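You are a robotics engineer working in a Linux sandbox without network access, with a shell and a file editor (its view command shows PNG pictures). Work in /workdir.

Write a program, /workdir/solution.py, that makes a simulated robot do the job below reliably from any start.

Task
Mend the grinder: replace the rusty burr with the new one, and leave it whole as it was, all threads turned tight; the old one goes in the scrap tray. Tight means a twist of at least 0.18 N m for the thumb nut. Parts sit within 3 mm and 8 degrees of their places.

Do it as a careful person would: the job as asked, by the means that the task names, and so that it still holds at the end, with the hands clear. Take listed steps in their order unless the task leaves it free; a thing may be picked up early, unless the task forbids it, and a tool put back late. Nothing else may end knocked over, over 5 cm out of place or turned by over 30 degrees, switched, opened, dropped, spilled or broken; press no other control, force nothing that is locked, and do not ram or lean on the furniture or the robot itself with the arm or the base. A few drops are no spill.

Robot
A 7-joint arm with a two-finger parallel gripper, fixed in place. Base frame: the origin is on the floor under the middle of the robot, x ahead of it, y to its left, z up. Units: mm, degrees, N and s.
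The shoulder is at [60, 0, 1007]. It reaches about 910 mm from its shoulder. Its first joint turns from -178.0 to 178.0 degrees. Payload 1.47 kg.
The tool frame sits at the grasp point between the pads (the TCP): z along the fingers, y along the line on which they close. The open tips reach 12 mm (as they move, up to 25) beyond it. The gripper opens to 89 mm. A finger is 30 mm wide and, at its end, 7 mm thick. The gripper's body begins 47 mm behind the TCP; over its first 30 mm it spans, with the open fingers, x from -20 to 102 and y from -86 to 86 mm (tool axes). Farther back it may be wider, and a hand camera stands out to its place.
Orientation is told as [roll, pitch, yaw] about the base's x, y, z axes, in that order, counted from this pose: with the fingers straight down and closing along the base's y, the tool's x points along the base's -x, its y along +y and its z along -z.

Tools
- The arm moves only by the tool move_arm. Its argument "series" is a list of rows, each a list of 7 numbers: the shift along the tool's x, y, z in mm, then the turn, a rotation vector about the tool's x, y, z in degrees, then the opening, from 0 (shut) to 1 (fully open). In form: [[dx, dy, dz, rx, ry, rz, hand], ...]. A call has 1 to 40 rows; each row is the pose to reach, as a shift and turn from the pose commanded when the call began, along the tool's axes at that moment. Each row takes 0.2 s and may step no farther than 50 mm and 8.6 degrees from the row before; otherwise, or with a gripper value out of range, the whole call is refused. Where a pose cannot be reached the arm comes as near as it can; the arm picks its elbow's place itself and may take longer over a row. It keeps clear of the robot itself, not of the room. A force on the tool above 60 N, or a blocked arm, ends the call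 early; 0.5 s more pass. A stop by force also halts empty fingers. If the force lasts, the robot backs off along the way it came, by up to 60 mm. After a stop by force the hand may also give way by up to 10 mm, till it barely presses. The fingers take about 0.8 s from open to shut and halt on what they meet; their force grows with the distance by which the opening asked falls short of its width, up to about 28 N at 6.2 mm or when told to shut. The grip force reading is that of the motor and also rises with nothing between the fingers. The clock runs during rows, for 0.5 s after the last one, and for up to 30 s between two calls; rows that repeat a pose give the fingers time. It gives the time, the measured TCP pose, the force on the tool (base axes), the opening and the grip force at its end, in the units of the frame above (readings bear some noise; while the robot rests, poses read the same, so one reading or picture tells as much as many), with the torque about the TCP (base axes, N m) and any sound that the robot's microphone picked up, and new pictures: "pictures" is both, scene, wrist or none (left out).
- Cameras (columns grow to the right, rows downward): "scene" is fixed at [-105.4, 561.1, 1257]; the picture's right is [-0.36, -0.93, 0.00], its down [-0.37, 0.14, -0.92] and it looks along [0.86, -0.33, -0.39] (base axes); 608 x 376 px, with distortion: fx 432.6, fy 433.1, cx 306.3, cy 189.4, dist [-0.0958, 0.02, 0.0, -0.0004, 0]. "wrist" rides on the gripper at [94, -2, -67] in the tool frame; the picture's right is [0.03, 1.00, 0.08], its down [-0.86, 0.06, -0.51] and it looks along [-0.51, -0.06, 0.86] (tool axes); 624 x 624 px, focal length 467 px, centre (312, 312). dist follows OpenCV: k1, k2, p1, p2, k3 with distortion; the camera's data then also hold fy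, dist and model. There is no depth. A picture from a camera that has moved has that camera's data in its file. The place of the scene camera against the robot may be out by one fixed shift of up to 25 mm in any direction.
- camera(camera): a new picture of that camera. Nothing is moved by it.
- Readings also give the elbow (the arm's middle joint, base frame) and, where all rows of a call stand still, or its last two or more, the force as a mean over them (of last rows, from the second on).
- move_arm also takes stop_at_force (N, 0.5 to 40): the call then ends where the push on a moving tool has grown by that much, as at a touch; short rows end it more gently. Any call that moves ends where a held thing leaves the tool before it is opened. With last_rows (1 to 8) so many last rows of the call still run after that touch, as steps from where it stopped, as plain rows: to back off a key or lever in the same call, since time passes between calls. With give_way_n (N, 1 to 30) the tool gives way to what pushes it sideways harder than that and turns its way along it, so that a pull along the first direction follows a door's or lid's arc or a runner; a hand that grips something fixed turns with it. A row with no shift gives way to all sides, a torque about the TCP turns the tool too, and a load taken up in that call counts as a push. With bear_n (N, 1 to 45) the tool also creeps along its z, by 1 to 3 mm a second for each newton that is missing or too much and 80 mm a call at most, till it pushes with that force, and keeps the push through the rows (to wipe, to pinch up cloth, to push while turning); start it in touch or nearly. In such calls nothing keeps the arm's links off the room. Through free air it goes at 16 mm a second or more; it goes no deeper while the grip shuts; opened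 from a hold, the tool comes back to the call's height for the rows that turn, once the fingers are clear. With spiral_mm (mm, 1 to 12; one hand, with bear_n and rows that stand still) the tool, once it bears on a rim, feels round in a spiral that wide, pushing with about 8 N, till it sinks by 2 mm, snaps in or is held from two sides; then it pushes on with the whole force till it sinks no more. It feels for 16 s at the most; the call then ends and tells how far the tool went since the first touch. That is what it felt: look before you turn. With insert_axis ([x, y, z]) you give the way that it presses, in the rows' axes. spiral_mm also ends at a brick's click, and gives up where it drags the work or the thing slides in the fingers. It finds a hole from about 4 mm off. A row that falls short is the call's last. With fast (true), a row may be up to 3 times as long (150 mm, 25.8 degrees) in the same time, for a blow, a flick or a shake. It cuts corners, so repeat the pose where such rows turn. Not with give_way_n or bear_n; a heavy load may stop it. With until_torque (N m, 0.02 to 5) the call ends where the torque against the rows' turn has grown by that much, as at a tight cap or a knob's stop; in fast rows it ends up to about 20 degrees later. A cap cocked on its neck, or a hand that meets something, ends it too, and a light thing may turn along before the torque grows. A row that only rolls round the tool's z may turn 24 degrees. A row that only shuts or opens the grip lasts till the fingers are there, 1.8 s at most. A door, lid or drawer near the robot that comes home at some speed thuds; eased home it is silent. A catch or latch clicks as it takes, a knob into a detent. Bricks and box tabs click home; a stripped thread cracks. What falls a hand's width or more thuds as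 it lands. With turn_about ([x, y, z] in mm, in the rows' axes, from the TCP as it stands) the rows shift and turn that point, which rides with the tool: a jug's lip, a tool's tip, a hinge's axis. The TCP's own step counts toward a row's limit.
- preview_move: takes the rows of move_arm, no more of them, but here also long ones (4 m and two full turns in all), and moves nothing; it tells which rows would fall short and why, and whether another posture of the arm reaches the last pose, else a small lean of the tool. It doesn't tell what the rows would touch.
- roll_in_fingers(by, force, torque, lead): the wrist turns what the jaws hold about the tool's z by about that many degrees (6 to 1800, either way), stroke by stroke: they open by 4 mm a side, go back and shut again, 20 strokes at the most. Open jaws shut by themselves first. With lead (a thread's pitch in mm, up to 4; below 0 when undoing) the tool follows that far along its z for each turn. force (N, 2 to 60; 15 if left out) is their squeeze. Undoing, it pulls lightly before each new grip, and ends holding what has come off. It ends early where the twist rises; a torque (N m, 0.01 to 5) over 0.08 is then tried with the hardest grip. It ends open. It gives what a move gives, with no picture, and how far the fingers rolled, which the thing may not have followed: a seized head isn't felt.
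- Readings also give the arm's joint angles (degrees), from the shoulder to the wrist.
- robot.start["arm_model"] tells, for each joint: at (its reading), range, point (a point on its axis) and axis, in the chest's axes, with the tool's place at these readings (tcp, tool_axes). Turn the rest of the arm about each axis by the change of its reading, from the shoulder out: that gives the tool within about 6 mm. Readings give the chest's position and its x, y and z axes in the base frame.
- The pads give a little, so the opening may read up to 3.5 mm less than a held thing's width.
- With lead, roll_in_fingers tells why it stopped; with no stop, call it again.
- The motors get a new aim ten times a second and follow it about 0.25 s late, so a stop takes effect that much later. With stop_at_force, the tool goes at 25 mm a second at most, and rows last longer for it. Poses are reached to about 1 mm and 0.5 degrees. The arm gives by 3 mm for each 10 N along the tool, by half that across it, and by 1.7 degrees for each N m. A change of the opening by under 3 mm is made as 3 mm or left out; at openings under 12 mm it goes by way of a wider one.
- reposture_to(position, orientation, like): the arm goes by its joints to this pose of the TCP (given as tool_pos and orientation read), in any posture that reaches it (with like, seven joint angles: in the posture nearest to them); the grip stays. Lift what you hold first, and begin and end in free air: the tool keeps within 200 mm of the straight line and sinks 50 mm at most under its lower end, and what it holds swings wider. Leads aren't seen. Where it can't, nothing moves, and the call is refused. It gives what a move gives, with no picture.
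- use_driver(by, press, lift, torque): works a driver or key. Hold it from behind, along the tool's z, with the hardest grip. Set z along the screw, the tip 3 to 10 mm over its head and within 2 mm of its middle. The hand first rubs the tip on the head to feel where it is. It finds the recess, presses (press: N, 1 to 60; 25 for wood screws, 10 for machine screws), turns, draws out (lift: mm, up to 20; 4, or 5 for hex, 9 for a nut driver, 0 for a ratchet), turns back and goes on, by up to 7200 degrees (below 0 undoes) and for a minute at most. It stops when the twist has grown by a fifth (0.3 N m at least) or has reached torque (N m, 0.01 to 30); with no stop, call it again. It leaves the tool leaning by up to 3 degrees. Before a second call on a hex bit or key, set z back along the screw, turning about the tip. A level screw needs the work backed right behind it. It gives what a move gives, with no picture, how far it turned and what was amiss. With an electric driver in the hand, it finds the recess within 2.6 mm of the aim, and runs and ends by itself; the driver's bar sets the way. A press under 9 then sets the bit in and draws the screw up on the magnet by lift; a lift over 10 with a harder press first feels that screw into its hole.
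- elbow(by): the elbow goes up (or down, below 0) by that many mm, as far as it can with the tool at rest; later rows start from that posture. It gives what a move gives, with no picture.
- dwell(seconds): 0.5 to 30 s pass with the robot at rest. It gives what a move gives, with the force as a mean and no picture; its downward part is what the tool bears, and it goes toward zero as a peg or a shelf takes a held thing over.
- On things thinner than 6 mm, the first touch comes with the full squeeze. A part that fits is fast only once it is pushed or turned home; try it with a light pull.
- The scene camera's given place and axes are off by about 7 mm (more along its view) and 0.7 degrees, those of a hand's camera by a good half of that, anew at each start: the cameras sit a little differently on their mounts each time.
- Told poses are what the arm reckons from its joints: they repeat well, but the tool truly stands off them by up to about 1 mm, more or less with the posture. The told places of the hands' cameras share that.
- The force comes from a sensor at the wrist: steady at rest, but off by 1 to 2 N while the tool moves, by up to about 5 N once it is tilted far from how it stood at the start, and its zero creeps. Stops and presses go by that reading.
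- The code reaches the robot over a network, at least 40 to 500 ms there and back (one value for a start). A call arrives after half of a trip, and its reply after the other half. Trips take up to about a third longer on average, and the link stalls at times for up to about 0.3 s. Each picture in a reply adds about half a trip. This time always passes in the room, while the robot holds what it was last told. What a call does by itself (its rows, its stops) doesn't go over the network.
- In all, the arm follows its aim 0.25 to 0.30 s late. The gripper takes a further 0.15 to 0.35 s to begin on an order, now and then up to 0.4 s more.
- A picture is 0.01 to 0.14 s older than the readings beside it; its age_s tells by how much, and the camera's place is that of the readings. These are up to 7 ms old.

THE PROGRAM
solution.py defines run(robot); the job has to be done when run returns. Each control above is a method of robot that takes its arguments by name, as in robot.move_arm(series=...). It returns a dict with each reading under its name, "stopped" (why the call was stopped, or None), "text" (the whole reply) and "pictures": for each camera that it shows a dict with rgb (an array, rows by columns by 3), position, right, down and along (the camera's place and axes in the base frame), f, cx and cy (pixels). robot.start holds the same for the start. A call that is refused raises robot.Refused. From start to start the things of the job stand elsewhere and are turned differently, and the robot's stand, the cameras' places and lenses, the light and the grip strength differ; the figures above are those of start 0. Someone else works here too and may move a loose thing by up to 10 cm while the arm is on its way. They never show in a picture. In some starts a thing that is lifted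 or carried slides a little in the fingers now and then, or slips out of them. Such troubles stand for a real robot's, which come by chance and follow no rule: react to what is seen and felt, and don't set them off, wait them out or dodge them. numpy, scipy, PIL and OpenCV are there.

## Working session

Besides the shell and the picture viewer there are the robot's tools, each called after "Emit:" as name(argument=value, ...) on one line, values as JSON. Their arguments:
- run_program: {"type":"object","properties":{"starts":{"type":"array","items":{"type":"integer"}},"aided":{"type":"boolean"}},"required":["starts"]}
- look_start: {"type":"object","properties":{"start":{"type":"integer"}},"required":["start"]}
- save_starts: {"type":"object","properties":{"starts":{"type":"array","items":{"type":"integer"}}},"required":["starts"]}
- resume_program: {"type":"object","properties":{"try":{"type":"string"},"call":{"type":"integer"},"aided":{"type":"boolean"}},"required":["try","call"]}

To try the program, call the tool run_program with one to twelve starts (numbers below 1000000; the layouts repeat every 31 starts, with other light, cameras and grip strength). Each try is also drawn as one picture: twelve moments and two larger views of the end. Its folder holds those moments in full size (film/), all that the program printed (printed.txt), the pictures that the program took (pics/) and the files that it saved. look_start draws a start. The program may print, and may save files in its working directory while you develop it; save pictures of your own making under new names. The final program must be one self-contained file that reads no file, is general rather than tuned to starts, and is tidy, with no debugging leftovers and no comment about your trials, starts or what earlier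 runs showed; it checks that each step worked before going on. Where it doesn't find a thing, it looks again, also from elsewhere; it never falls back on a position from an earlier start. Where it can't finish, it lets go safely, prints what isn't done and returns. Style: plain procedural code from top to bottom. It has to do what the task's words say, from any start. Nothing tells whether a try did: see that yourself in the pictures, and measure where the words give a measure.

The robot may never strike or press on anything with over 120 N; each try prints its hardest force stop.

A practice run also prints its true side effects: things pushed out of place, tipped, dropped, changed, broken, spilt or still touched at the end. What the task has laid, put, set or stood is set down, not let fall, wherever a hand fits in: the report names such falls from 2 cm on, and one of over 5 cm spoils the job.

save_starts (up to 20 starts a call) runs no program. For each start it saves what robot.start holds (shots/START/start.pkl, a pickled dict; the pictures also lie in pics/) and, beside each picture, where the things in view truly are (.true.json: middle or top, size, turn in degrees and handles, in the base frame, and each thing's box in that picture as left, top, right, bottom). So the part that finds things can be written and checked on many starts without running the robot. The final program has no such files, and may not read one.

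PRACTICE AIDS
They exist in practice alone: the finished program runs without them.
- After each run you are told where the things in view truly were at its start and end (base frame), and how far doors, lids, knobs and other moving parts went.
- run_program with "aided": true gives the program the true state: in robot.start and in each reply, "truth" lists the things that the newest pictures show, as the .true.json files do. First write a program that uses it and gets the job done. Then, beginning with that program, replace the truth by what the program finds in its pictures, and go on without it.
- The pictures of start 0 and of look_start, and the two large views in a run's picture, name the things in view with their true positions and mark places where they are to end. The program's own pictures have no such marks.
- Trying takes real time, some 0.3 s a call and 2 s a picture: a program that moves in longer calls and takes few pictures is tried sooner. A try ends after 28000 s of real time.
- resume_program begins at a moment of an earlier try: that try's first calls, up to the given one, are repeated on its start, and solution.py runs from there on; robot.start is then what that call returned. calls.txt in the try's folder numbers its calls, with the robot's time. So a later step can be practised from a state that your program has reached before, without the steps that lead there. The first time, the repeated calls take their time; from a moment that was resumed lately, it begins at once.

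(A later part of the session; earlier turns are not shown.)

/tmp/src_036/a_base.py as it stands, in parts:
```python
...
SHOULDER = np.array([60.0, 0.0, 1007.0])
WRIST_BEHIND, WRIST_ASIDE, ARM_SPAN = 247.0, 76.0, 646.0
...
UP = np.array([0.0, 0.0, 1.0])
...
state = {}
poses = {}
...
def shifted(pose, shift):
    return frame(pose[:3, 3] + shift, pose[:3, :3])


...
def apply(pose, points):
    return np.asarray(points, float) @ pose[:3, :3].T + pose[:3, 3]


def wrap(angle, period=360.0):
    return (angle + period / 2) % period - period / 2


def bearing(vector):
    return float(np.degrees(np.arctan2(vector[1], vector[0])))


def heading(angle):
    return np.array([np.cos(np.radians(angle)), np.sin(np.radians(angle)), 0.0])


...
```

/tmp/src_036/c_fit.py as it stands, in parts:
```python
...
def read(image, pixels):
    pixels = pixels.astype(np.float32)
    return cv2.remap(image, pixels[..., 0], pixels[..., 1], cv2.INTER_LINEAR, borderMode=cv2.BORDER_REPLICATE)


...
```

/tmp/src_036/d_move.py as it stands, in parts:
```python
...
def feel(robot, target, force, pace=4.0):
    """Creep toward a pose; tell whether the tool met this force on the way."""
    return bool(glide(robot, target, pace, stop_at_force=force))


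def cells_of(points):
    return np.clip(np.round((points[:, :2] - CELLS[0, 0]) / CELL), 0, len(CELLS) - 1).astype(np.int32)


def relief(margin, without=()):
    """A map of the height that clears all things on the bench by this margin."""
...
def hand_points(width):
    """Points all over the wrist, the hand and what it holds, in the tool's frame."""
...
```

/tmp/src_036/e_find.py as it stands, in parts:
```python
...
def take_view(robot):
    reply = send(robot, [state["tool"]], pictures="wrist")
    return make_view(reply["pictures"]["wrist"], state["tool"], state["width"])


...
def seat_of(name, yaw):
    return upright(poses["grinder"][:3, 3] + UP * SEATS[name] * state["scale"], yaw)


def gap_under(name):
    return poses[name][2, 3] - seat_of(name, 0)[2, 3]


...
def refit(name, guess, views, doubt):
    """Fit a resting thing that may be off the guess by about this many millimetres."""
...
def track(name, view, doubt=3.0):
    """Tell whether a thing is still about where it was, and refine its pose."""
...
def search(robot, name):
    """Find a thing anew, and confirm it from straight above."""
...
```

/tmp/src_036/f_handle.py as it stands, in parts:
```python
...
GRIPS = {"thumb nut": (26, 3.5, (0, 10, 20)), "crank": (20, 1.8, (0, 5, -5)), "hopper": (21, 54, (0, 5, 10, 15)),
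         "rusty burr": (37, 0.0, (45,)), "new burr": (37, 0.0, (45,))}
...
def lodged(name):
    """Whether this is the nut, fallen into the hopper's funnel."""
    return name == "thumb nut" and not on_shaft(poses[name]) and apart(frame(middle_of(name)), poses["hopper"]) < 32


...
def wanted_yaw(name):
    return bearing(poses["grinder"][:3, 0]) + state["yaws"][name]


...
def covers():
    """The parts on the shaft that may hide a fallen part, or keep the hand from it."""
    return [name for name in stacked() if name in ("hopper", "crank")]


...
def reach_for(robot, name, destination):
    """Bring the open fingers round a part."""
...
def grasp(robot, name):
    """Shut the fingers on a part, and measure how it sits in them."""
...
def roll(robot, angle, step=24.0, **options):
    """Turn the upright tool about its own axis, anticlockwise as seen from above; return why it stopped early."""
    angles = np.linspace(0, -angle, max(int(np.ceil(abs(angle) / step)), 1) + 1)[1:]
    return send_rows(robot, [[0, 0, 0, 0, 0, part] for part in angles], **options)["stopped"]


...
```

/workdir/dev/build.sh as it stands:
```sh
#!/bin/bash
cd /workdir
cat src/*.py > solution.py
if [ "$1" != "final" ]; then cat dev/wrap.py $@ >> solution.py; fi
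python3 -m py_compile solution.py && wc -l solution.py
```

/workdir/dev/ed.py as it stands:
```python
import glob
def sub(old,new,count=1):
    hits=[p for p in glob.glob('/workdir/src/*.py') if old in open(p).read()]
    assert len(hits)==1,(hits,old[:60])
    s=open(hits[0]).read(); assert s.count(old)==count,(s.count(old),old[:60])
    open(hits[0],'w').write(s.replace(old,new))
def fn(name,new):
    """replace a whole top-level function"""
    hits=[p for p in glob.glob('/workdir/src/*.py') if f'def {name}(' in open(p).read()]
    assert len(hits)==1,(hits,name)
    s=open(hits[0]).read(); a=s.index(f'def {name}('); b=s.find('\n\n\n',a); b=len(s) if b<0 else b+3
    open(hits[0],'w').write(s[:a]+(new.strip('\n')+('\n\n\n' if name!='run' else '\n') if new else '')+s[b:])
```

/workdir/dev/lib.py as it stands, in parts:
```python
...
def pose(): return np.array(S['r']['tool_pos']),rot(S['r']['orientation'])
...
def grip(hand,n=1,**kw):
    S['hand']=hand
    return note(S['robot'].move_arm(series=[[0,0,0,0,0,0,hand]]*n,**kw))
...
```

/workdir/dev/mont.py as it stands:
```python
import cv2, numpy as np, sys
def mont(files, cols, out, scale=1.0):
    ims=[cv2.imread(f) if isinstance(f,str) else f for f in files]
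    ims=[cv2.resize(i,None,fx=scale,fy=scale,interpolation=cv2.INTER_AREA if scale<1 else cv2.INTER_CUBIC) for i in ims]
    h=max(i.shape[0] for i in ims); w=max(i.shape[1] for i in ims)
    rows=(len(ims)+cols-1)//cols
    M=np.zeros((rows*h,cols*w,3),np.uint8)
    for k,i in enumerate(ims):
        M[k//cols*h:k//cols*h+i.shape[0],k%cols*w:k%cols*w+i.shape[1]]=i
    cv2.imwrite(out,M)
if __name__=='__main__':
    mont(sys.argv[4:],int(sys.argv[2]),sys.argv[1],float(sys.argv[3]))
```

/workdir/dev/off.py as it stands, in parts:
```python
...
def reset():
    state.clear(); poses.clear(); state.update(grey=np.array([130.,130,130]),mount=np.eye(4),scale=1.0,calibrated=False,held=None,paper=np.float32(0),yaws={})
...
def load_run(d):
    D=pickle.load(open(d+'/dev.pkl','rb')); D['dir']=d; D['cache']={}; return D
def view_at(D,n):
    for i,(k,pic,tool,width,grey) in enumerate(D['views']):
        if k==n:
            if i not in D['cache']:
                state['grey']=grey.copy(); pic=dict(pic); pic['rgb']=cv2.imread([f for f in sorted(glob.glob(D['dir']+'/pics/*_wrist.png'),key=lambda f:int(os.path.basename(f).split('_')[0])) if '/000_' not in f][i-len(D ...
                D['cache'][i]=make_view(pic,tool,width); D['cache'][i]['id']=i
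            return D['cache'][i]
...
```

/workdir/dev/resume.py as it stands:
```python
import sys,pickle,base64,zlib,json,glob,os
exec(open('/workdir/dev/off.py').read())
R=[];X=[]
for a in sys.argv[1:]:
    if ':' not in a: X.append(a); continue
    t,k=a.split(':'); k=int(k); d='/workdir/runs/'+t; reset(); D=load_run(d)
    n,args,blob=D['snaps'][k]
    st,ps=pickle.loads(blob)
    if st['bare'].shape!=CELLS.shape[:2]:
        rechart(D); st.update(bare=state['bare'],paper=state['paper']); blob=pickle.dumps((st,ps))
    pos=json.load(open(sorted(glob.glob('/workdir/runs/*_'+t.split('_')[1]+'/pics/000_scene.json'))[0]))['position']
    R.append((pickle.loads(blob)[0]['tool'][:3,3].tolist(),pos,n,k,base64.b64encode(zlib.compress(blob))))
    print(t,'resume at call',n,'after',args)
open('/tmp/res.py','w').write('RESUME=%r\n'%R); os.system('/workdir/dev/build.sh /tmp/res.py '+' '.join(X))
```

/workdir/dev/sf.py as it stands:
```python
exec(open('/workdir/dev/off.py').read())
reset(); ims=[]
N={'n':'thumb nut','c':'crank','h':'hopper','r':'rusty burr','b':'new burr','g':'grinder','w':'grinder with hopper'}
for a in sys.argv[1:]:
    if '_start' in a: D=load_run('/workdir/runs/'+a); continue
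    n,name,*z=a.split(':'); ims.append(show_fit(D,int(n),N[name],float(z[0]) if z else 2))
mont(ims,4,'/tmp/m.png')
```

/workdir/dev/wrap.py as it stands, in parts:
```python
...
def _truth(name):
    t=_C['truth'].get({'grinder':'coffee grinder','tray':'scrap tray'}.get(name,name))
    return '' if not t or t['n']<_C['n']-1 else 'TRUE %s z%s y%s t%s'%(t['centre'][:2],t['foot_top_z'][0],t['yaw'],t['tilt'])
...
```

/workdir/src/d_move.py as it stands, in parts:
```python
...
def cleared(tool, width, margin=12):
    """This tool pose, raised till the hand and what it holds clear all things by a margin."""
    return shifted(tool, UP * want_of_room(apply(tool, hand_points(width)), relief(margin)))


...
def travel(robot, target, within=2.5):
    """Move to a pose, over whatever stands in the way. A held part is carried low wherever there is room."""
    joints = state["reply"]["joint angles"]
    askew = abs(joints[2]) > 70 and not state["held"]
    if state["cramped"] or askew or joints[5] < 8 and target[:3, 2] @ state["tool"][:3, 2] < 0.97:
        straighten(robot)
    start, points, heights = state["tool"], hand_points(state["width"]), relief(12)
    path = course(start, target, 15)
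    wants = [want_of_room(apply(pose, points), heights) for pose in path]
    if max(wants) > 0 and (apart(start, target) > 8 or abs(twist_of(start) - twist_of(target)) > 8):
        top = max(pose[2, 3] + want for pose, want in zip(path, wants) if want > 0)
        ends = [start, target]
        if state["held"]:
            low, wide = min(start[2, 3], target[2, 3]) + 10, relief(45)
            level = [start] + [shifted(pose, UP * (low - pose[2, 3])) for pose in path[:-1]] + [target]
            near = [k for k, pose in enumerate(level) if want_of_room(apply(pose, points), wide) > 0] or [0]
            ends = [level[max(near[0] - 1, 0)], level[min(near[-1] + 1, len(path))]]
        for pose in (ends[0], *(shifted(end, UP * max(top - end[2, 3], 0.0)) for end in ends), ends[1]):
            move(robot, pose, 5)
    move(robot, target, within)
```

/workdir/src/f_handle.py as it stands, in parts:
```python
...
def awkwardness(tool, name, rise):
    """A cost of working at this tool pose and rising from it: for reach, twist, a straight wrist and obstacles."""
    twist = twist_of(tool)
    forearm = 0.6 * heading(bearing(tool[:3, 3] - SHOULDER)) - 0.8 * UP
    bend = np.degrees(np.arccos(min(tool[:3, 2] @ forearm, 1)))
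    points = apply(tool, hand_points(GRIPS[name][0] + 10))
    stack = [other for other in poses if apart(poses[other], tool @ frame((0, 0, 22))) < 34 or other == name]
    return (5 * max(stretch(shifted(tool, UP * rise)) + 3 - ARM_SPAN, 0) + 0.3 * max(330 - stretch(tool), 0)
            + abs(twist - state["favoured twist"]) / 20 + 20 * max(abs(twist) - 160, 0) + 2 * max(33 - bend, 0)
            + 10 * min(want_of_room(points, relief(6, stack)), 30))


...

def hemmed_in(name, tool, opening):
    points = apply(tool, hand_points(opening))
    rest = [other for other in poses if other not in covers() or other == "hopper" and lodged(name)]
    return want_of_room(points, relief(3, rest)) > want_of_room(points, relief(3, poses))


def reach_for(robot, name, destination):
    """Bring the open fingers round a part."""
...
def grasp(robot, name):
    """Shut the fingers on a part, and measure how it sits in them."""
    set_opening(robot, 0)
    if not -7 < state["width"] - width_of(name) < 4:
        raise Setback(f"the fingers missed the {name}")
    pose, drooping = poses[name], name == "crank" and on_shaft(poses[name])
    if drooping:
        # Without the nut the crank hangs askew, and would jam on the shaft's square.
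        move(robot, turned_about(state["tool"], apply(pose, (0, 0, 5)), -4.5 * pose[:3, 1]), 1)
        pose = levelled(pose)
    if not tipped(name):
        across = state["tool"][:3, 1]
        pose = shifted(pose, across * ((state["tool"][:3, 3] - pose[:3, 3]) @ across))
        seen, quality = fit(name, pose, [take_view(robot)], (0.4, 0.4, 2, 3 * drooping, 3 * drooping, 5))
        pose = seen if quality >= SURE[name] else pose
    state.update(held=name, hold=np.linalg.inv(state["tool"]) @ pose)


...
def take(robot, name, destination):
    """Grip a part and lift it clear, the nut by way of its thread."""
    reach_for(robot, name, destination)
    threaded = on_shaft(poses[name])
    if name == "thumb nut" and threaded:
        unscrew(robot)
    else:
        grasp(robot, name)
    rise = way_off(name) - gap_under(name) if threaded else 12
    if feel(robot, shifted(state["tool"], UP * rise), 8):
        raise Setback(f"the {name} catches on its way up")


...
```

```bash
cd /workdir && cat > /tmp/e.py <<'EOF'
exec(open('/workdir/dev/ed.py').read())
fn('want_of_room','''
def forearm_way(tool):
    """The direction in which the forearm roughly points."""
    return 0.7 * heading(bearing(tool[:3, 3] - WRIST_BEHIND * tool[:3, 2] - SHOULDER)) - 0.7 * UP


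def forearm_points(tool):
    """Points under the wrist's joint and the forearm, with room to spare for the elbow's freedom."""
    way, along = forearm_way(tool), tool[:3, 2]
    aside = way - along * (way @ along)
    joint = tool[:3, 3] - WRIST_BEHIND * along - WRIST_ASIDE * aside / max(np.linalg.norm(aside), 0.3)
    disc = np.mgrid[-1:1:15j, -1:1:15j].reshape(2, -1).T
    bowl = np.c_[disc, -np.sqrt(np.abs(1 - (disc ** 2).sum(1)))][(disc ** 2).sum(1) < 1] * (115, 115, 80)
    return np.vstack([joint + bowl, joint - 120 * way + 0.8 * bowl])


def want_of_room(tool, points, heights):
    """How far the tool, with these points on it, would have to rise for all of the arm to be above a relief."""
    points = np.vstack([apply(tool, points), forearm_points(tool)])
    return max(float(np.max(heights[tuple(cells_of(points).T)] - points[:, 2])), 0.0)
''')
sub('want_of_room(apply(tool, hand_points(width)), relief(margin))','want_of_room(tool, hand_points(width), relief(margin))')
sub('want_of_room(apply(pose, points), heights)','want_of_room(pose, points, heights)')
sub('want_of_room(apply(pose, points), wide)','want_of_room(pose, points, wide)')
sub('''    points = apply(tool, hand_points(GRIPS[name][0] + 10))
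''','')
sub('''want_of_room(points, relief(6, stack))''','''want_of_room(tool, hand_points(GRIPS[name][0] + 10), relief(6, stack))''')
fn('hemmed_in','''
def hemmed_in(name, tool, opening):
    """Whether the parts on the shaft are in the way of this grip."""
    rest = [other for other in poses if other not in covers() or other == "hopper" and lodged(name)]
    points = hand_points(opening)
    return want_of_room(tool, points, relief(3, rest)) > want_of_room(tool, points, relief(3, poses))
''')
sub('''def forearm_way(tool):
    """The direction in which the forearm roughly points."""
    return 0.7 * heading(bearing(tool[:3, 3] - WRIST_BEHIND * tool[:3, 2] - SHOULDER)) - 0.7 * UP


''','')
sub('''    way, along = forearm_way(tool), tool[:3, 2]
    aside = way - along * (way @ along)
    joint = tool[:3, 3] - WRIST_BEHIND * along - WRIST_ASIDE * aside / max(np.linalg.norm(aside), 0.3)
''','''    wrist, along = apply(tool, (0, 0, -WRIST_BEHIND)), tool[:3, 2]
    way = 0.7 * (heading(bearing(wrist - SHOULDER)) - UP)
    aside = way - along * (way @ along)
    joint = wrist - WRIST_ASIDE * aside / max(np.linalg.norm(aside), 0.3)
''')
EOF
python3 /tmp/e.py; grep -n "want_of_room" src/*.py | cut -c1-170
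sed -n '/transfer crank bench/,/transfer hopper bench/p' runs/036_start36/log.txt | cut -c1-150 | head -22; sed -n '/transfer hopper bench/,/transfer rusty/p' runs/036_start38/log.txt | cut -c1-150 | head -20
```

```text
src/d_move.py:169:def want_of_room(tool, points, heights):
src/d_move.py:177:    return shifted(tool, UP * want_of_room(tool, hand_points(width), relief(margin)))
src/d_move.py:197:    wants = [want_of_room(pose, points, heights) for pose in path]
src/d_move.py:204:            near = [k for k, pose in enumerate(level) if want_of_room(pose, points, wide) > 0] or [0]
src/f_handle.py:46:            + 10 * min(want_of_room(tool, hand_points(GRIPS[name][0] + 10), relief(6, stack)), 30))
src/f_handle.py:114:    return want_of_room(tool, points, relief(3, rest)) > want_of_room(tool, points, relief(3, poses))
120   193  > transfer crank bench
124   201    track grinder True q0.94 (446.5 569.4 744.7 y46.6 t0.0) TRUE [444.0, 572.0] z745.0 y-133.0 t0
124   201    track crank True q0.57 (446.5 569.5 884.4 y-133.4 t8.3) TRUE [417.0, 538.0] z871.0 y-133.0 t8
129   207    feel False tool-target [-0.4 -0.  -0.4] F [-0.4, -0.1, -0.3]
130   209    feel False tool-target [-0.1 -0.3  0.4] F [-0.1, -0.1, -0.3]
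133   212    grasp crank w 16.8 q0.44 hold [ 0.6 -0.1 28. ] [-0.7  2.1 -0. ] TRUE [417.0, 538.0] z876.0 y-133.0 t5
134   214    feel True tool-target [  0.   -0.1 -28.3] F [2.9, 3.6, -1.5]
134   214    > free_the_hand
135   217      feel False tool-target [-0.9  0.   0.6] F [0.1, 0.1, -0.8]
135   217      > set_down
139   223        check_hold q0.82 hold [ 0.5  0.  26.7] [-0.8  7.5 -0.1] (262.9 602.5 778.4 y-122.8 t5.2) TRUE [240.0, 566.0] z768.0 y-123.0 t6
140   225        feel False tool-target [ 0.2  0.3 -0.6] F [0.1, -0.2, -0.8]
141   228        feel True tool-target [ 0.5  0.1 13.8] F [-0.3, -0.3, 0.5]
143   231    > search crank
145   234      spot crank True (263.8 603.8 744.7 y-124.8 t0.0) TRUE [240.0, 568.0] z745.0 y-125.0 t0
147   237      spot crank True (263.9 603.4 744.7 y-124.8 t0.0) TRUE [240.0, 568.0] z745.0 y-125.0 t0
149   241    track crank True q0.83 (263.6 603.0 744.7 y-124.8 t0.0) TRUE [240.0, 568.0] z745.0 y-125.0 t0
149   241  > transfer hopper bench
157   264  > transfer hopper bench
161   272    track grinder True q0.90 (500.0 338.4 738.9 y49.1 t0.0) TRUE [497.0, 335.0] z738.0 y-41.0 t0
161   272    track hopper True q0.85 (500.2 338.3 821.7 y139.1 t0.0) TRUE [500.0, 338.0] z821.0 y-41.0 t0
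166   280    feel False tool-target [ 0.3 -0.5 -0.7] F [-0.3, 0.2, 0.1]
167   282    feel False tool-target [-0.   0.3  0.6] F [-0.1, 0.2, 0.1]
169   284    grasp hopper w 22.4 q0.90 hold [-0.6  0.4 81.6] [-0.1 -0.1  0. ] TRUE [500.0, 338.0] z821.0 y-41.0 t0
170   285    feel True tool-target [  -0.5   -0.4 -101.5] F [-0.4, 0.3, -3.6]
170   285    > free_the_hand
171   290      feel False tool-target [0.4 0.  1.5] F [-0.2, 0.1, -6.7]
171   290      > set_down
176   297        check_hold q0.83 hold [-0.6  0.4 81.6] [-0.1 -0.1  0. ] (626.8 198.8 770.5 y135.9 t0.3) TRUE [627.0, 199.0] z770.0 y-44.0 t0
177   300        feel False tool-target [-0.1  0.2  0.2] F [-0.2, 0.2, -6.2]
178   303        feel True tool-target [ 0.3  0.  11.4] F [-0.3, 0.5, -5.1]
180   306    > search hopper
182   308      spot hopper True (627.0 199.7 738.9 y136.3 t0.0) TRUE [626.0, 199.0] z738.0 y-44.0 t0
184   311      spot hopper True (626.5 199.4 738.9 y135.9 t0.0) TRUE [626.0, 199.0] z738.0 y-44.0 t0
186   314    track hopper True q0.89 (626.0 199.3 738.9 y136.1 t0.0) TRUE [626.0, 199.0] z738.0 y-44.0 t0
186   314  > transfer rusty burr tray
```

```bash
cd /workdir && sed -n '/transfer thumb nut shaft/,/tighten/p' runs/036_start39/log.txt | cut -c1-160 | grep -v "feel\|free_the" | head -30; sed -n '/transfer hopper shaft/,/thread_on/p' runs/036_start41/log.txt | cut -c1-150 | head -10
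```

```text
261   524  > transfer thumb nut shaft
263   530    track thumb nut True q1.00 (164.0 627.2 738.7 y116.2 t0.0) TRUE [164.0, 628.0] z741.0 y178.0 t0
268   540    check_lie thumb nut (164.0 627.2 738.7 y116.2 t0.0) top 0 up 0.46 tipped 0.45 TRUE [113.0, 659.0] z741.0 y178.0 t0
275   554    > search thumb nut
277   557      spot thumb nut True (112.4 658.1 738.7 y-14.7 t0.0) TRUE [113.0, 659.0] z741.0 y178.0 t0
279   560      spot thumb nut True (113.5 657.6 738.7 y1.2 t0.0) TRUE [113.0, 659.0] z741.0 y178.0 t0
281   564    track thumb nut True q1.00 (113.2 657.7 738.7 y-2.3 t0.0) TRUE [113.0, 659.0] z741.0 y178.0 t0
286   574    check_lie thumb nut (113.2 657.7 738.7 y-2.3 t0.0) top 0 up 1.00 tipped 0.96 TRUE [113.0, 659.0] z741.0 y178.0 t0
294   587    grasp thumb nut w 25.2 q0.97 hold [-0.6 -0.3 26.1] [-0.2 -0.3  0. ] TRUE [113.0, 659.0] z741.0 y178.0 t0
295   589    > thread_on
297   595      SETBACK the thumb nut slipped out of the fingers
299   598    > search thumb nut
301   601      spot thumb nut True (399.6 390.2 738.7 y-3.0 t0.0) TRUE [400.0, 391.0] z732.0 y100.0 t135
303   605      spot thumb nut True (402.1 398.1 759.8 y73.7 t134.5) TRUE [400.0, 391.0] z732.0 y100.0 t135
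305   608    track thumb nut True q1.00 (402.2 398.5 759.8 y72.5 t134.5) TRUE [400.0, 391.0] z732.0 y100.0 t135
310   618    check_lie thumb nut (402.2 398.3 759.9 y69.8 t135.0) top -110 up 0.78 tipped 0.96 TRUE [400.0, 391.0] z732.0 y100.0 t135
317   637    grasp thumb nut w 23.7 q0.73 hold [-12.    0.4  13.3] [159.5  -0.1 -83.3] TRUE [400.0, 391.0] z732.0 y100.0 t135
318   638    > stand_up
326   662    > search thumb nut
330   671      spot thumb nut True (159.8 625.0 752.7 y-100.6 t93.2) TRUE [162.0, 638.0] z736.0 y-9.0 t90
332   674      spot thumb nut True (159.9 624.1 753.1 y-99.3 t94.8) TRUE [162.0, 638.0] z736.0 y-9.0 t90
334   677    track thumb nut True q0.89 (159.5 624.5 752.6 y-113.3 t93.0) TRUE [162.0, 638.0] z736.0 y-9.0 t90
339   688    check_lie thumb nut (159.4 624.6 752.7 y-110.0 t93.4) top 81 up 0.76 tipped 0.97 TRUE [162.0, 638.0] z736.0 y-9.0 t90
344   698    grasp thumb nut w 23.7 q0.67 hold [-13.8  -0.1  20.8] [ -2.2 -83.5   2. ] TRUE [161.0, 638.0] z736.0 y-9.0 t90
345   700    > stand_up
352   718    > search thumb nut
356   727      spot thumb nut True (159.4 627.0 738.7 y7.3 t0.0) TRUE [160.0, 628.0] z741.0 y51.0 t0
358   730      spot thumb nut True (159.2 626.8 738.7 y-1.0 t0.0) TRUE [160.0, 628.0] z741.0 y51.0 t0
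360   734    track thumb nut True q1.00 (159.4 626.7 738.7 y-7.3 t0.0) TRUE [160.0, 628.0] z741.0 y51.0 t0
365   744    check_lie thumb nut (159.4 626.7 738.7 y-7.3 t0.0) top 0 up 1.00 tipped 0.93 TRUE [160.0, 628.0] z741.0 y51.0 t0
225   428  > transfer hopper shaft
227   432    track hopper True q0.87 (311.1 543.6 748.2 y66.9 t0.0) TRUE [311.0, 544.0] z746.0 y-113.0 t0
233   444    feel False tool-target [ 0.6 -0.7 -0.5] F [0.0, 0.4, 0.1]
234   445    feel False tool-target [-0.2  0.5  0.8] F [0.1, 0.1, 0.1]
235   447    > free_the_hand
237   450    > search hopper
239   453      spot hopper True (377.9 504.9 748.2 y66.4 t0.0) TRUE [377.0, 505.0] z746.0 y-113.0 t0
241   456      spot hopper True (377.6 504.8 748.2 y66.4 t0.0) TRUE [377.0, 505.0] z746.0 y-113.0 t0
243   459    track hopper True q0.89 (377.2 504.4 748.2 y66.7 t0.0) TRUE [377.0, 505.0] z746.0 y-113.0 t0
250   471    feel False tool-target [-0.3 -0.5  0. ] F [0.0, 0.0, -0.2]
```

```bash
cd /workdir && python3 - <<'EOF'
import glob,re
for d in sorted(glob.glob('runs/036_*')+glob.glob('runs/025_*')):
    L=open(d+'/log.txt').read()
    s=re.search(r'calibrate True s(\S+)',L)[1]
    T=re.findall(r'track crank True q\S+ \(\S+ \S+ \S+ y(\S+) t(\S+)\) TRUE .* y(\S+) t(\d+)',L)
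    G=re.findall(r'track grinder True q\S+ \(\S+ \S+ \S+ y(\S+) ',L)
    g=re.search(r'grasp crank.* t(\d+)',L)
    w=lambda a:(a+45)%90-45
    print(d[5:],s,'droop',T[0][1],T[0][3],'after',g and g[1],'| yaw first %.1f seated %.1f final %.1f'%(w(float(T[0][0])-float(G[0])),w(float(T[-2][0])-float(G[-1])),w(float(T[-1][0])-float(G[-1]))))
EOF
python3 dev/sf.py 036_start34 $(grep "track crank" runs/036_start34/log.txt | awk '{printf "%s:c:3 ",$1}' | cut -d' ' -f2,3) $(grep "track hopper" runs/036_start34/log.txt | awk '{printf "%s:h:3 ",$1}' | cut -d' ' -f1,4)
```

```text
025_start13 0.993 droop 7.1 7 after 3 | yaw first 0.4 seated 1.2 final -1.2
025_start16 0.928 droop 6.9 7 after 3 | yaw first -0.1 seated -0.2 final -2.3
025_start19 0.969 droop 6.5 7 after 2 | yaw first 0.0 seated -0.1 final 23.2
025_start24 0.975 droop 7.6 8 after 4 | yaw first 0.0 seated -0.3 final -0.5
025_start25 1.044 droop 1.1 7 after 2 | yaw first 0.5 seated 0.3 final -2.4
025_start26 0.992 droop 1.8 7 after 3 | yaw first 0.4 seated 0.2 final -1.4
025_start27 0.934 droop 7.9 8 after 4 | yaw first -0.1 seated -0.2 final -2.5
025_start28 0.960 droop 4.4 8 after 4 | yaw first -0.1 seated 0.1 final -1.0
025_start29 1.021 droop 1.5 7 after 3 | yaw first -0.1 seated -0.1 final -1.5
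025_start3 0.948 droop 7.4 8 after 3 | yaw first -0.2 seated -0.1 final -3.1
025_start30 0.976 droop 6.2 7 after 2 | yaw first -0.2 seated 0.3 final -2.1
025_start9 0.958 droop 2.6 8 after 4 | yaw first -0.2 seated -0.1 final -3.7
036_start31 1.011 droop 2.1 7 after 3 | yaw first -0.2 seated -0.3 final -3.7
036_start32 1.043 droop 1.4 7 after 3 | yaw first 0.3 seated 0.3 final -1.7
036_start33 0.946 droop 4.4 8 after 3 | yaw first -0.2 seated 0.0 final -5.1
036_start34 0.953 droop 7.0 8 after 3 | yaw first -0.1 seated 0.1 final -6.0
036_start35 0.986 droop 7.0 8 after 3 | yaw first -0.3 seated 1.2 final -2.9
036_start36 0.943 droop 8.3 8 after 5 | yaw first 0.1 seated -0.1 final -3.9
036_start37 1.045 droop 7.0 8 after 3 | yaw first 0.1 seated 0.0 final -0.7
036_start38 1.036 droop 4.1 7 after 2 | yaw first 0.2 seated 0.2 final -1.2
036_start39 0.985 droop 5.1 7 after 3 | yaw first -0.1 seated -0.2 final -1.0
036_start40 0.961 droop 1.3 8 after 4 | yaw first 0.0 seated -0.1 final -0.4
036_start41 1.008 droop 1.8 7 after 3 | yaw first 0.2 seated 0.1 final -1.8
036_start42 0.979 droop 3.8 8 after 4 | yaw first -0.4 seated -0.2 final -0.3
```

View /tmp/m.png

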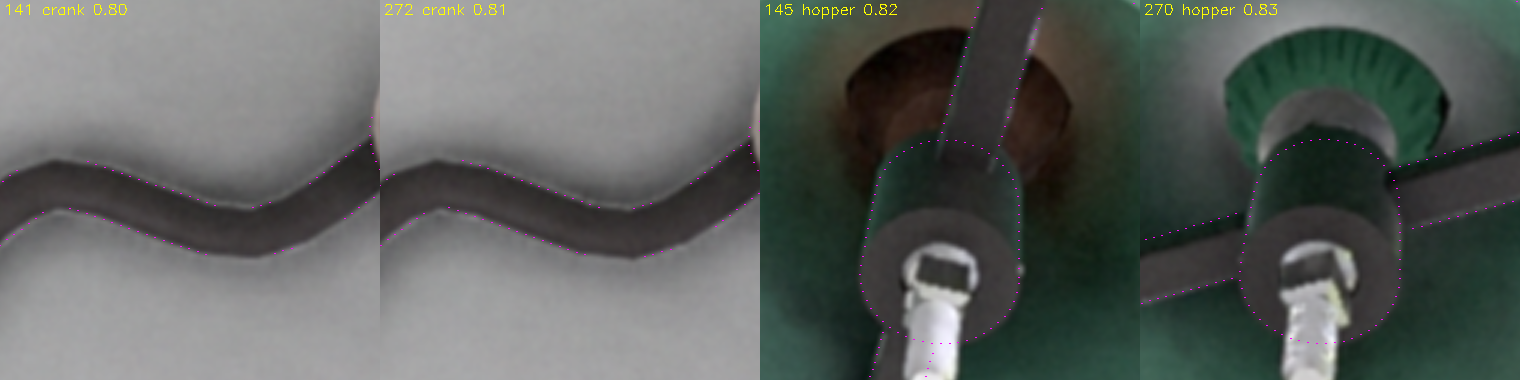

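```bash
cd /workdir && cat > /tmp/d.py <<'EOF'
exec(open('/workdir/dev/off.py').read())
import re
for r in ('036_start34','036_start33','036_start31'):
    reset(); D=load_run('/workdir/runs/'+r); n0,_,b=D['snaps'][8]; st,ps=pickle.loads(b); state.update(st); poses.update(ps); out=[]
    for v in D['views']:
        if v[0]>n0:
            V=view_at(D,v[0]); track('grinder',V); track('thumb nut',V,2); p,q=refit('crank',seat_of('crank',wanted_yaw('crank')-2),[V],3)
            out.append('%d:g%.1f'%(v[0],gap_under('thumb nut'))+(' y%.1f'%wrap(bearing(p[:3,0])-wanted_yaw('crank')) if q>0.6 else ''))
    print(r,', '.join(out))
EOF
python3 /tmp/d.py; grep "until_torque" runs/036_start34/moves.txt | tail -12 | dev/c 200
```

```text
036_start34 324:g6.8 y-1.2, 334:g7.2, 346:g6.7 y-0.2, 360:g5.9 y-0.2, 371:g5.3, 383:g4.9 y-0.2, 397:g4.0, 409:g3.4, 420:g2.8, 431:g2.3 y-0.4, 441:g1.9 y-1.7, 453:g0.2 y-1.6, 468:g0.4 y-1.9, 483:g0.3 y-2.9, 498:g0.5 y-3.5, 512:g0.5 y-5.5, 513:g0.6 y-5.5, 515:g0.9 y-5.9, 517:g0.6 y-5.5
036_start33 322:g5.1, 332:g4.9 y0.1, 343:g4.3 y0.1, 351:g3.5 y0.2, 361:g2.8 y-0.3, 371:g2.2 y-0.0, 381:g1.3 y-0.1, 389:g0.8 y-1.8, 398:g0.7, 413:g0.8, 425:g0.7 y-3.7, 438:g0.3, 452:g0.6, 467:g1.1, 478:g0.4, 479:g0.4 y-5.0, 480:g0.4
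036_start31 310:g5.8, 320:g6.5, 329:g5.8, 341:g5.2, 352:g4.3, 363:g3.5, 378:g2.9, 389:g2.2 y0.3, 401:g1.5 y-1.2, 409:g0.5 y-1.4, 421:g0.7 y-1.3, 436:g0.5 y-2.1, 451:g0.6 y-3.2, 463:g0.5 y-3.7, 464:g0.7 y-3.7, 465:g0.8 y-3.7
430   805 12 {'until_torque': 0.1} [675.3,307.3,910.2] [0.2,-0.1,-21.0] F [-0.3,-0.6,0.7] T [0.11,-0.02,-0.01] w 35.2 J [17,52,19,51,-15,79,-126] 
435   818 33 {'until_torque': 0.1} [675.0,307.8,907.6] [-0.1,0.0,74.5] F [-2.9,-2.4,3.1] T [0.17,-0.06,0.02] w 23.2 J [36,52,-21,51,17,79,126] 
440   826 12 {'until_torque': 0.1} [675.3,309.3,910.8] [-0.2,0.2,-21.1] F [-0.7,-0.6,0.7] T [0.11,-0.08,-0.01] w 35.2 J [18,53,19,49,-15,80,-126] 
447   838 33 {'until_torque': 0.1} [675.4,308.0,908.5] [-0.3,0.1,177.5] F [0.2,-0.2,1.7] T [0.11,-0.06,-0.08] w 23.2 J [29,51,-6,52,5,78,27] stopped in row 21: the torque grew by the amount asked; the
452   846 1 {'until_torque': 0.1} [675.1,308.2,910.3] [-0.3,0.1,177.8] F [-0.4,-0.7,0.7] T [0.12,-0.04,0.01] w 35.2 J [29,51,-6,51,5,78,27] 
460   858 14 {'until_torque': 0.3} [674.4,308.3,905.9] [-0.1,0.3,164.3] F [-1.2,-2.2,6.8] T [-0.01,0.15,0.13] w 23.2 J [30,51,-8,52,6,77,40] 
467   866 1 {'until_torque': 0.1} [674.4,308.3,908.9] [-0.1,0.3,163.8] F [-0.3,-0.6,1.0] T [0.11,-0.01,0.01] w 35.2 J [30,50,-8,52,6,77,40] 
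475   879 14 {'until_torque': 0.3} [674.3,308.5,906.1] [0.1,0.1,150.6] F [1.7,2.1,6.7] T [-0.01,0.15,0.16] w 22.8 J [31,51,-10,52,8,78,53] 
482   887 1 {'until_torque': 0.1} [674.3,308.2,908.8] [0.0,-0.4,150.4] F [-0.4,-0.6,0.9] T [0.09,-0.03,0.01] w 35.2 J [31,52,-10,50,8,79,53] 
489   900 14 {'until_torque': 0.3} [674.6,308.6,905.8] [0.2,0.3,136.8] F [-1.7,-1.2,6.8] T [-0.01,0.14,0.21] w 22.8 J [32,52,-12,51,9,78,66] 
497   911 1 {'until_torque': 0.1} [674.5,308.3,905.9] [0.1,0.3,136.5] F [-0.6,-0.4,0.9] T [0.07,-0.05,0.01] w 35.2 J [32,51,-12,52,9,78,66] 
505   923 14 {'until_torque': 0.3} [675.1,308.0,906.0] [-0.1,-0.2,129.2] F [0.3,-0.3,1.4] T [0.07,-0.05,0.0] w 22.8 J [33,52,-13,51,10,78,73] stopped in row 9: the torque grew by the amount asked; the
```

```bash
cd /workdir && cat > /tmp/e.py <<'EOF'
exec(open('/workdir/dev/ed.py').read())
sub('-4.5 * pose[:3, 1]','-6 * pose[:3, 1]')
sub('''    if feel(robot, shifted(state["tool"], UP * rise), 8):''','''    if feel(robot, shifted(state["tool"], UP * rise), 12 if name == "hopper" else 8):''')
EOF
python3 /tmp/e.py; cat > /tmp/x.py <<'EOF'
def experiment(robot):
    reach_for(robot,'crank','bench'); grasp(robot,'crank')
    for a in (-4,-4,-4,-4,24,4):
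        s=roll(robot,a,1,until_torque=0.08); take_view(robot); print(a,bool(s),state['reply']['orientation'],state['reply']['ft_torque'],_truth('crank'),_truth('grinder'))
EOF
python3 dev/resume.py 036_start34:7 /tmp/x.py
```

```text
1491 solution.py
036_start34 resume at call 295 after ['crank', 'shaft']
```

Emit:
resume_program(try="036_start34", call=295, aided=true)

```text
start 34: the program ran to its end; ended at 603 s after 20 calls; force stops 0; side effects: mill crank is still touched; picture: runs/037_start34/film.png
truly, at the start (base frame, mm): coffee grinder middle [673.0, 305.0, 812.0], turned -15.0 degrees; new burr middle [537.0, 425.0, 743.0], turned 33.0 degrees; hopper middle [674.0, 308.0, 838.0], turned -15.0 degrees; crank middle [716.0, 297.0, 886.0], turned -15.0 degrees; thumb nut middle [674.0, 308.0, 892.0], turned 28.0 degrees; mill scrap top [768.0, 113.0, 734.0], turned -59.0 degrees
truly, at the end (base frame, mm): coffee grinder middle [673.0, 305.0, 812.0], turned -15.0 degrees; new burr middle [674.0, 309.0, 819.0], turned 31.0 degrees; hopper middle [674.0, 309.0, 838.0], turned -15.0 degrees; crank middle [716.0, 301.0, 890.0], turned -12.0 degrees; thumb nut middle [518.0, 329.0, 742.0], turned 111.0 degrees; rusty burr middle [769.0, 111.0, 747.0], turned -32.0 degrees; mill scrap top [768.0, 113.0, 734.0], turned -59.0 degrees; scrap tray middle [768.0, 113.0, 743.0], turned -59.0 degrees; leaflet middle [887.0, 524.0, 869.0], turned -46.0 degrees
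-4 True [-0.3, 6.0, 161.7] [0.11, -0.02, 0.03] TRUE [714.0, 296.0] z870.0 y-18.0 t1 TRUE [673.0, 305.0] z731.0 y-15.0 t0
-4 True [-0.3, 5.7, 161.4] [0.16, 0.03, 0.08] TRUE [714.0, 296.0] z870.0 y-18.0 t1 TRUE [673.0, 305.0] z731.0 y-15.0 t0
-4 True [-0.3, 5.5, 161.0] [0.13, -0.02, 0.02] TRUE [715.0, 296.0] z870.0 y-18.0 t0 TRUE [673.0, 305.0] z731.0 y-15.0 t0
-4 True [-0.2, 5.3, 160.5] [0.13, -0.03, 0.02] TRUE [715.0, 296.0] z870.0 y-18.0 t0 TRUE [673.0, 305.0] z731.0 y-15.0 t0
24 True [0.2, 5.4, 167.5] [0.13, -0.06, 0.01] TRUE [716.0, 300.0] z870.0 y-12.0 t0 TRUE [673.0, 305.0] z731.0 y-15.0 t0
4 True [0.2, 5.3, 168.3] [0.12, -0.07, 0.01] TRUE [716.0, 301.0] z870.0 y-12.0 t0 TRUE [673.0, 305.0] z731.0 y-15.0 t0
```

```bash
cd /workdir && python3 - <<'EOF'
import glob,re
for d in sorted(glob.glob('runs/036_*')+glob.glob('runs/025_*')):
    M=[m for m in open(d+'/moves.txt')]; out=[]
    T=lambda m:float(re.search(r' T \[[^,]*,[^,]*,([^\]]*)\]',m)[1])
    Y=lambda m:float(re.search(r'\] \[[^,]*,[^,]*,([^\]]*)\] F',m)[1])
    for i,m in enumerate(M):
        x=re.search(r"until_torque': (0\.[23]\d*)",m)
        if x:
            base=[k for k in M[:i] if 'pictures' in k][-1]; r=re.search(r'in row (\d+)',m)
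            out.append('%s:%+.2f>%+.2f%s'%(x[1],T(M[i-1])-T(base),T(m)-T(base),'(stop %.0f°)'%((Y(M[i-1])-Y(m)+180)%360-180) if r else ''))
    print(d[5:],' '.join(out))
EOF
```

```text
025_start13 0.3:+0.02>+0.21 0.3:+0.02>-0.15(stop 9°)
025_start16 0.3:-0.01>+0.12 0.3:-0.01>+0.15 0.3:-0.01>+0.17 0.3:+0.01>+0.23 0.25:+0.03>-0.14(stop 1°)
025_start19 
025_start24 0.3:+0.02>+0.19 0.3:+0.01>-0.21(stop 12°)
025_start25 0.3:+0.02>+0.20 0.3:+0.02>-0.14(stop 11°)
025_start26 0.3:+0.01>+0.19 0.3:+0.05>+0.29 0.3:+0.05>-0.24(stop 1°)
025_start27 0.3:-0.02>+0.13 0.3:-0.02>+0.19 0.3:+0.00>-0.02(stop 13°)
025_start28 0.3:+0.02>+0.19 0.3:+0.03>+0.25 0.3:+0.05>-0.09(stop 10°)
025_start29 0.3:+0.01>+0.19 0.3:+0.02>-0.17(stop 12°)
025_start3 0.3:+0.04>+0.15 0.3:+0.01>-0.01(stop 12°)
025_start30 0.3:+0.01>+0.19 0.3:-0.01>-0.20(stop 9°)
025_start9 0.3:+0.03>+0.19 0.3:+0.07>+0.26 0.3:+0.04>-0.01(stop 4°)
036_start31 0.3:-0.03>+0.19 0.3:-0.02>+0.21 0.3:-0.01>-0.09(stop 8°)
036_start32 0.3:+0.04>+0.25 0.3:+0.04>-0.12(stop 7°)
036_start33 0.3:+0.06>+0.17 0.3:+0.06>+0.21 0.3:+0.07>+0.21 0.3:+0.03>+0.15 0.25:+0.03>+0.05 0.25:-0.02>-0.13(stop 9°)
036_start34 0.3:+0.01>+0.12 0.3:+0.03>+0.15 0.3:+0.01>+0.20 0.3:+0.03>-0.01(stop 8°)
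036_start35 0.3:+0.02>+0.20 0.3:+0.01>+0.25 0.3:+0.01>-0.17(stop 1°)
036_start36 0.3:+0.00>+0.15 0.3:+0.02>+0.16 0.3:-0.02>+0.24 0.3:-0.03>-0.04(stop 3°)
036_start37 0.3:-0.04>+0.13 0.3:-0.03>+0.21 0.3:+0.00>-0.20(stop 5°)
036_start38 0.3:-0.01>-0.02(stop 11°)
036_start39 0.3:-0.03>+0.14 0.3:-0.01>+0.23 0.3:-0.01>-0.20(stop 10°)
036_start40 0.3:-0.03>+0.22 0.3:-0.01>-0.20(stop 4°)
036_start41 0.3:-0.02>+0.24 0.3:+0.00>-0.01(stop 3°)
036_start42 0.3:+0.00>+0.22 0.3:-0.02>-0.18(stop 6°)
```

```bash
cd /workdir; grep -B2 -A3 "until_torque': 0.3.*stopped" runs/036_start40/moves.txt | dev/c 330;  grep -A1 "until_torque': 0.3" runs/036_start40/moves.txt | head -2 | dev/c 200; echo; for s in 31 34 37 40; do awk '$4==7 && $1<45' runs/036_start$s/moves.txt | tail -1 | dev/c 150; done
```

```text
461   789 2  [603.2,388.3,911.7] [0.0,0.1,-63.4] F [-4.0,-2.1,5.2] T [-0.09,0.04,-0.03] w 23.1 J [27,45,15,62,-11,74,-76] 
462   790 2  [603.2,388.3,911.7] [0.1,0.1,-63.4] F [-2.3,-1.4,6.9] T [-0.14,0.12,-0.02] w 23.1 J [27,45,15,62,-11,74,-76] 
463   792 14 {'until_torque': 0.3} [603.2,388.3,911.7] [0.1,0.1,-67.1] F [-0.9,-0.1,0.5] T [-0.02,-0.05,-0.21] w 23.1 J [27,45,15,63,-11,74,-72] stopped in row 6: the torque grew by the amount asked; the commanded pose is now the measured one
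464   794 2  [603.2,388.3,911.7] [0.1,0.1,-67.1] F [-0.6,0.0,0.2] T [0.0,-0.08,-0.02] w 32.8 J [27,45,15,63,-11,74,-72] 
465   795 3  [603.1,388.2,944.9] [0.1,0.1,-67.1] F [-0.6,-0.2,-0.1] T [0.02,-0.09,-0.01] w 32.8 J [27,44,15,58,-10,79,-73] 
466   798 14  [603.4,388.9,958.1] [0.0,0.2,-144.3] F [-0.7,-0.2,0.2] T [0.01,-0.1,-0.02] w 88.4 J [34,44,2,55,-2,81,1] 
448   774 14 {'until_torque': 0.3} [602.8,388.6,911.0] [-0.1,0.0,117.0] F [-2.0,-1.4,7.3] T [-0.09,0.04,0.21] w 23.1 J [45,45,-17,63,12,74,93] 
449   775 2  [602.8,388.6,911.0] [-0.1,0.0,116.9] F [-1.2,-0.7,4.6] T [-0.08,-0.02,0.15] w 23.1 J [45,45,-17,63,12,74,93] 

 37    66 7  [599.8,432.9,929.1] [0.4,0.3,-116.2] F [-2.5,-1.8,9.5] T [-0.3,-0.03,-0.02] w 24.5 J [42,53,-8,45,6,82,-27] 
 44    80 7 {'until_torque': 0.1} [674.3,307.7,911.5] [-0.2,0.0,74.4] F [0.0,-0.1,-0.2] T [0.03,0.01,-0.01] w 34.8 J [47,58,-48,50,39,84,118] 
 42    72 7 {'until_torque': 0.1} [597.1,365.0,943.4] [0.2,0.1,81.8] F [-0.3,0.0,-0.3] T [0.01,-0.04,-0.01] w 37.6 J [55,43,-35,66,23,78,121] 
 41    71 7 {'until_torque': 0.1} [602.5,388.6,913.5] [0.2,0.3,83.2] F [-0.1,0.2,0.4] T [-0.03,-0.01,-0.02] w 35.2 J [55,49,-35,61,26,78,121] 
```

```bash
cd /workdir && wc -l src/*.py && cat src/a_base.py && cat dev/build.sh
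```

```text
  112 src/a_base.py
   40 src/b_shapes.py
  189 src/c_fit.py
  210 src/d_move.py
  328 src/e_find.py
  534 src/f_handle.py
 1413 total
"""Mend the coffee grinder: strip its shaft, swap the burr and build it up again.

Units are mm, degrees and N. Poses are 4 x 4 matrices in the base frame. All things are found
by fitting their outlines to pictures of the wrist camera, which is first calibrated on the grinder.
"""
import cv2
import numpy as np
from scipy import ndimage
from scipy.spatial.transform import Rotation

SHOULDER = np.array([60.0, 0.0, 1007.0])
WRIST_BEHIND, WRIST_ASIDE, ARM_SPAN = 247.0, 76.0, 646.0
FULL_OPENING = 88.8
UP = np.array([0.0, 0.0, 1.0])
STROKE = 264.0
# The twists, in N m, to which the nut is tightened: the later ones serve where the pads slip.
TIGHT = (0.3, 0.25, 0.21)
TRAY_FLOOR, PLATE, SHAFT_TOP = 3.0, 79.0, 171.0
CELL = 3.0
CELLS = np.moveaxis(np.mgrid[-1000:1200:CELL, -1100:1100:CELL], 0, 2)

state = {}
poses = {}


class Setback(Exception):
    """A step did not work, but may be tried again."""


class Stuck(Exception):
    """The job cannot go on."""


# ---------------------------------------------------------------- geometry

def turn(vector):
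    return Rotation.from_rotvec(np.asarray(vector, float), degrees=True).as_matrix()


def turn_vector(axes):
    return Rotation.from_matrix(axes).as_rotvec(degrees=True)


def frame(place=(0, 0, 0), axes=None):
    pose = np.eye(4)
    pose[:3, 3] = place
    if axes is not None:
        pose[:3, :3] = axes
    return pose


def upright(place, yaw):
    return frame(place, turn(UP * yaw))


def shifted(pose, shift):
    return frame(pose[:3, 3] + shift, pose[:3, :3])


def turned_about(pose, pivot, vector):
    return frame(pivot, turn(vector)) @ frame(-pivot) @ pose


def apply(pose, points):
    return np.asarray(points, float) @ pose[:3, :3].T + pose[:3, 3]


def wrap(angle, period=360.0):
    return (angle + period / 2) % period - period / 2


def bearing(vector):
    return float(np.degrees(np.arctan2(vector[1], vector[0])))


def heading(angle):
    return np.array([np.cos(np.radians(angle)), np.sin(np.radians(angle)), 0.0])


def swing(direction):
    """The shortest turn that takes straight up to this direction."""
    axis = np.cross(UP, direction)
    sine = np.linalg.norm(axis)
    return axis * np.degrees(np.arctan2(sine, direction[2])) / max(sine, 1e-12)


def tilt_of(pose):
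    return float(np.degrees(np.arccos(np.clip(pose[2, 2], -1, 1))))


def apart(first, second):
    """The level distance between two poses."""
    return float(np.linalg.norm(first[:2, 3] - second[:2, 3]))


# ---------------------------------------------------------------- the things, at their nominal size

def lathe(*profile, x=0.0, y=0.0):
    angles = np.radians(np.arange(0, 360, 7.5))
    return np.vstack([np.c_[x + r * np.cos(angles), y + r * np.sin(angles), np.full(len(angles), z)]
                      for r, z in profile])


def box(xs, ys, zs):
    return np.array([[x, y, z] for x in xs for y in ys for z in zs], float)


def rod(start, end, radius):
    ball = lathe(*[(radius * np.cos(a), radius * np.sin(a)) for a in np.radians([-75, -40, 0, 40, 75])])[::4]
    return np.vstack([ball + start, ball + end])


#!/bin/bash
cd /workdir
cat src/*.py > solution.py
if [ "$1" != "final" ]; then cat dev/wrap.py $@ >> solution.py; fi
python3 -m py_compile solution.py && wc -l solution.py
```

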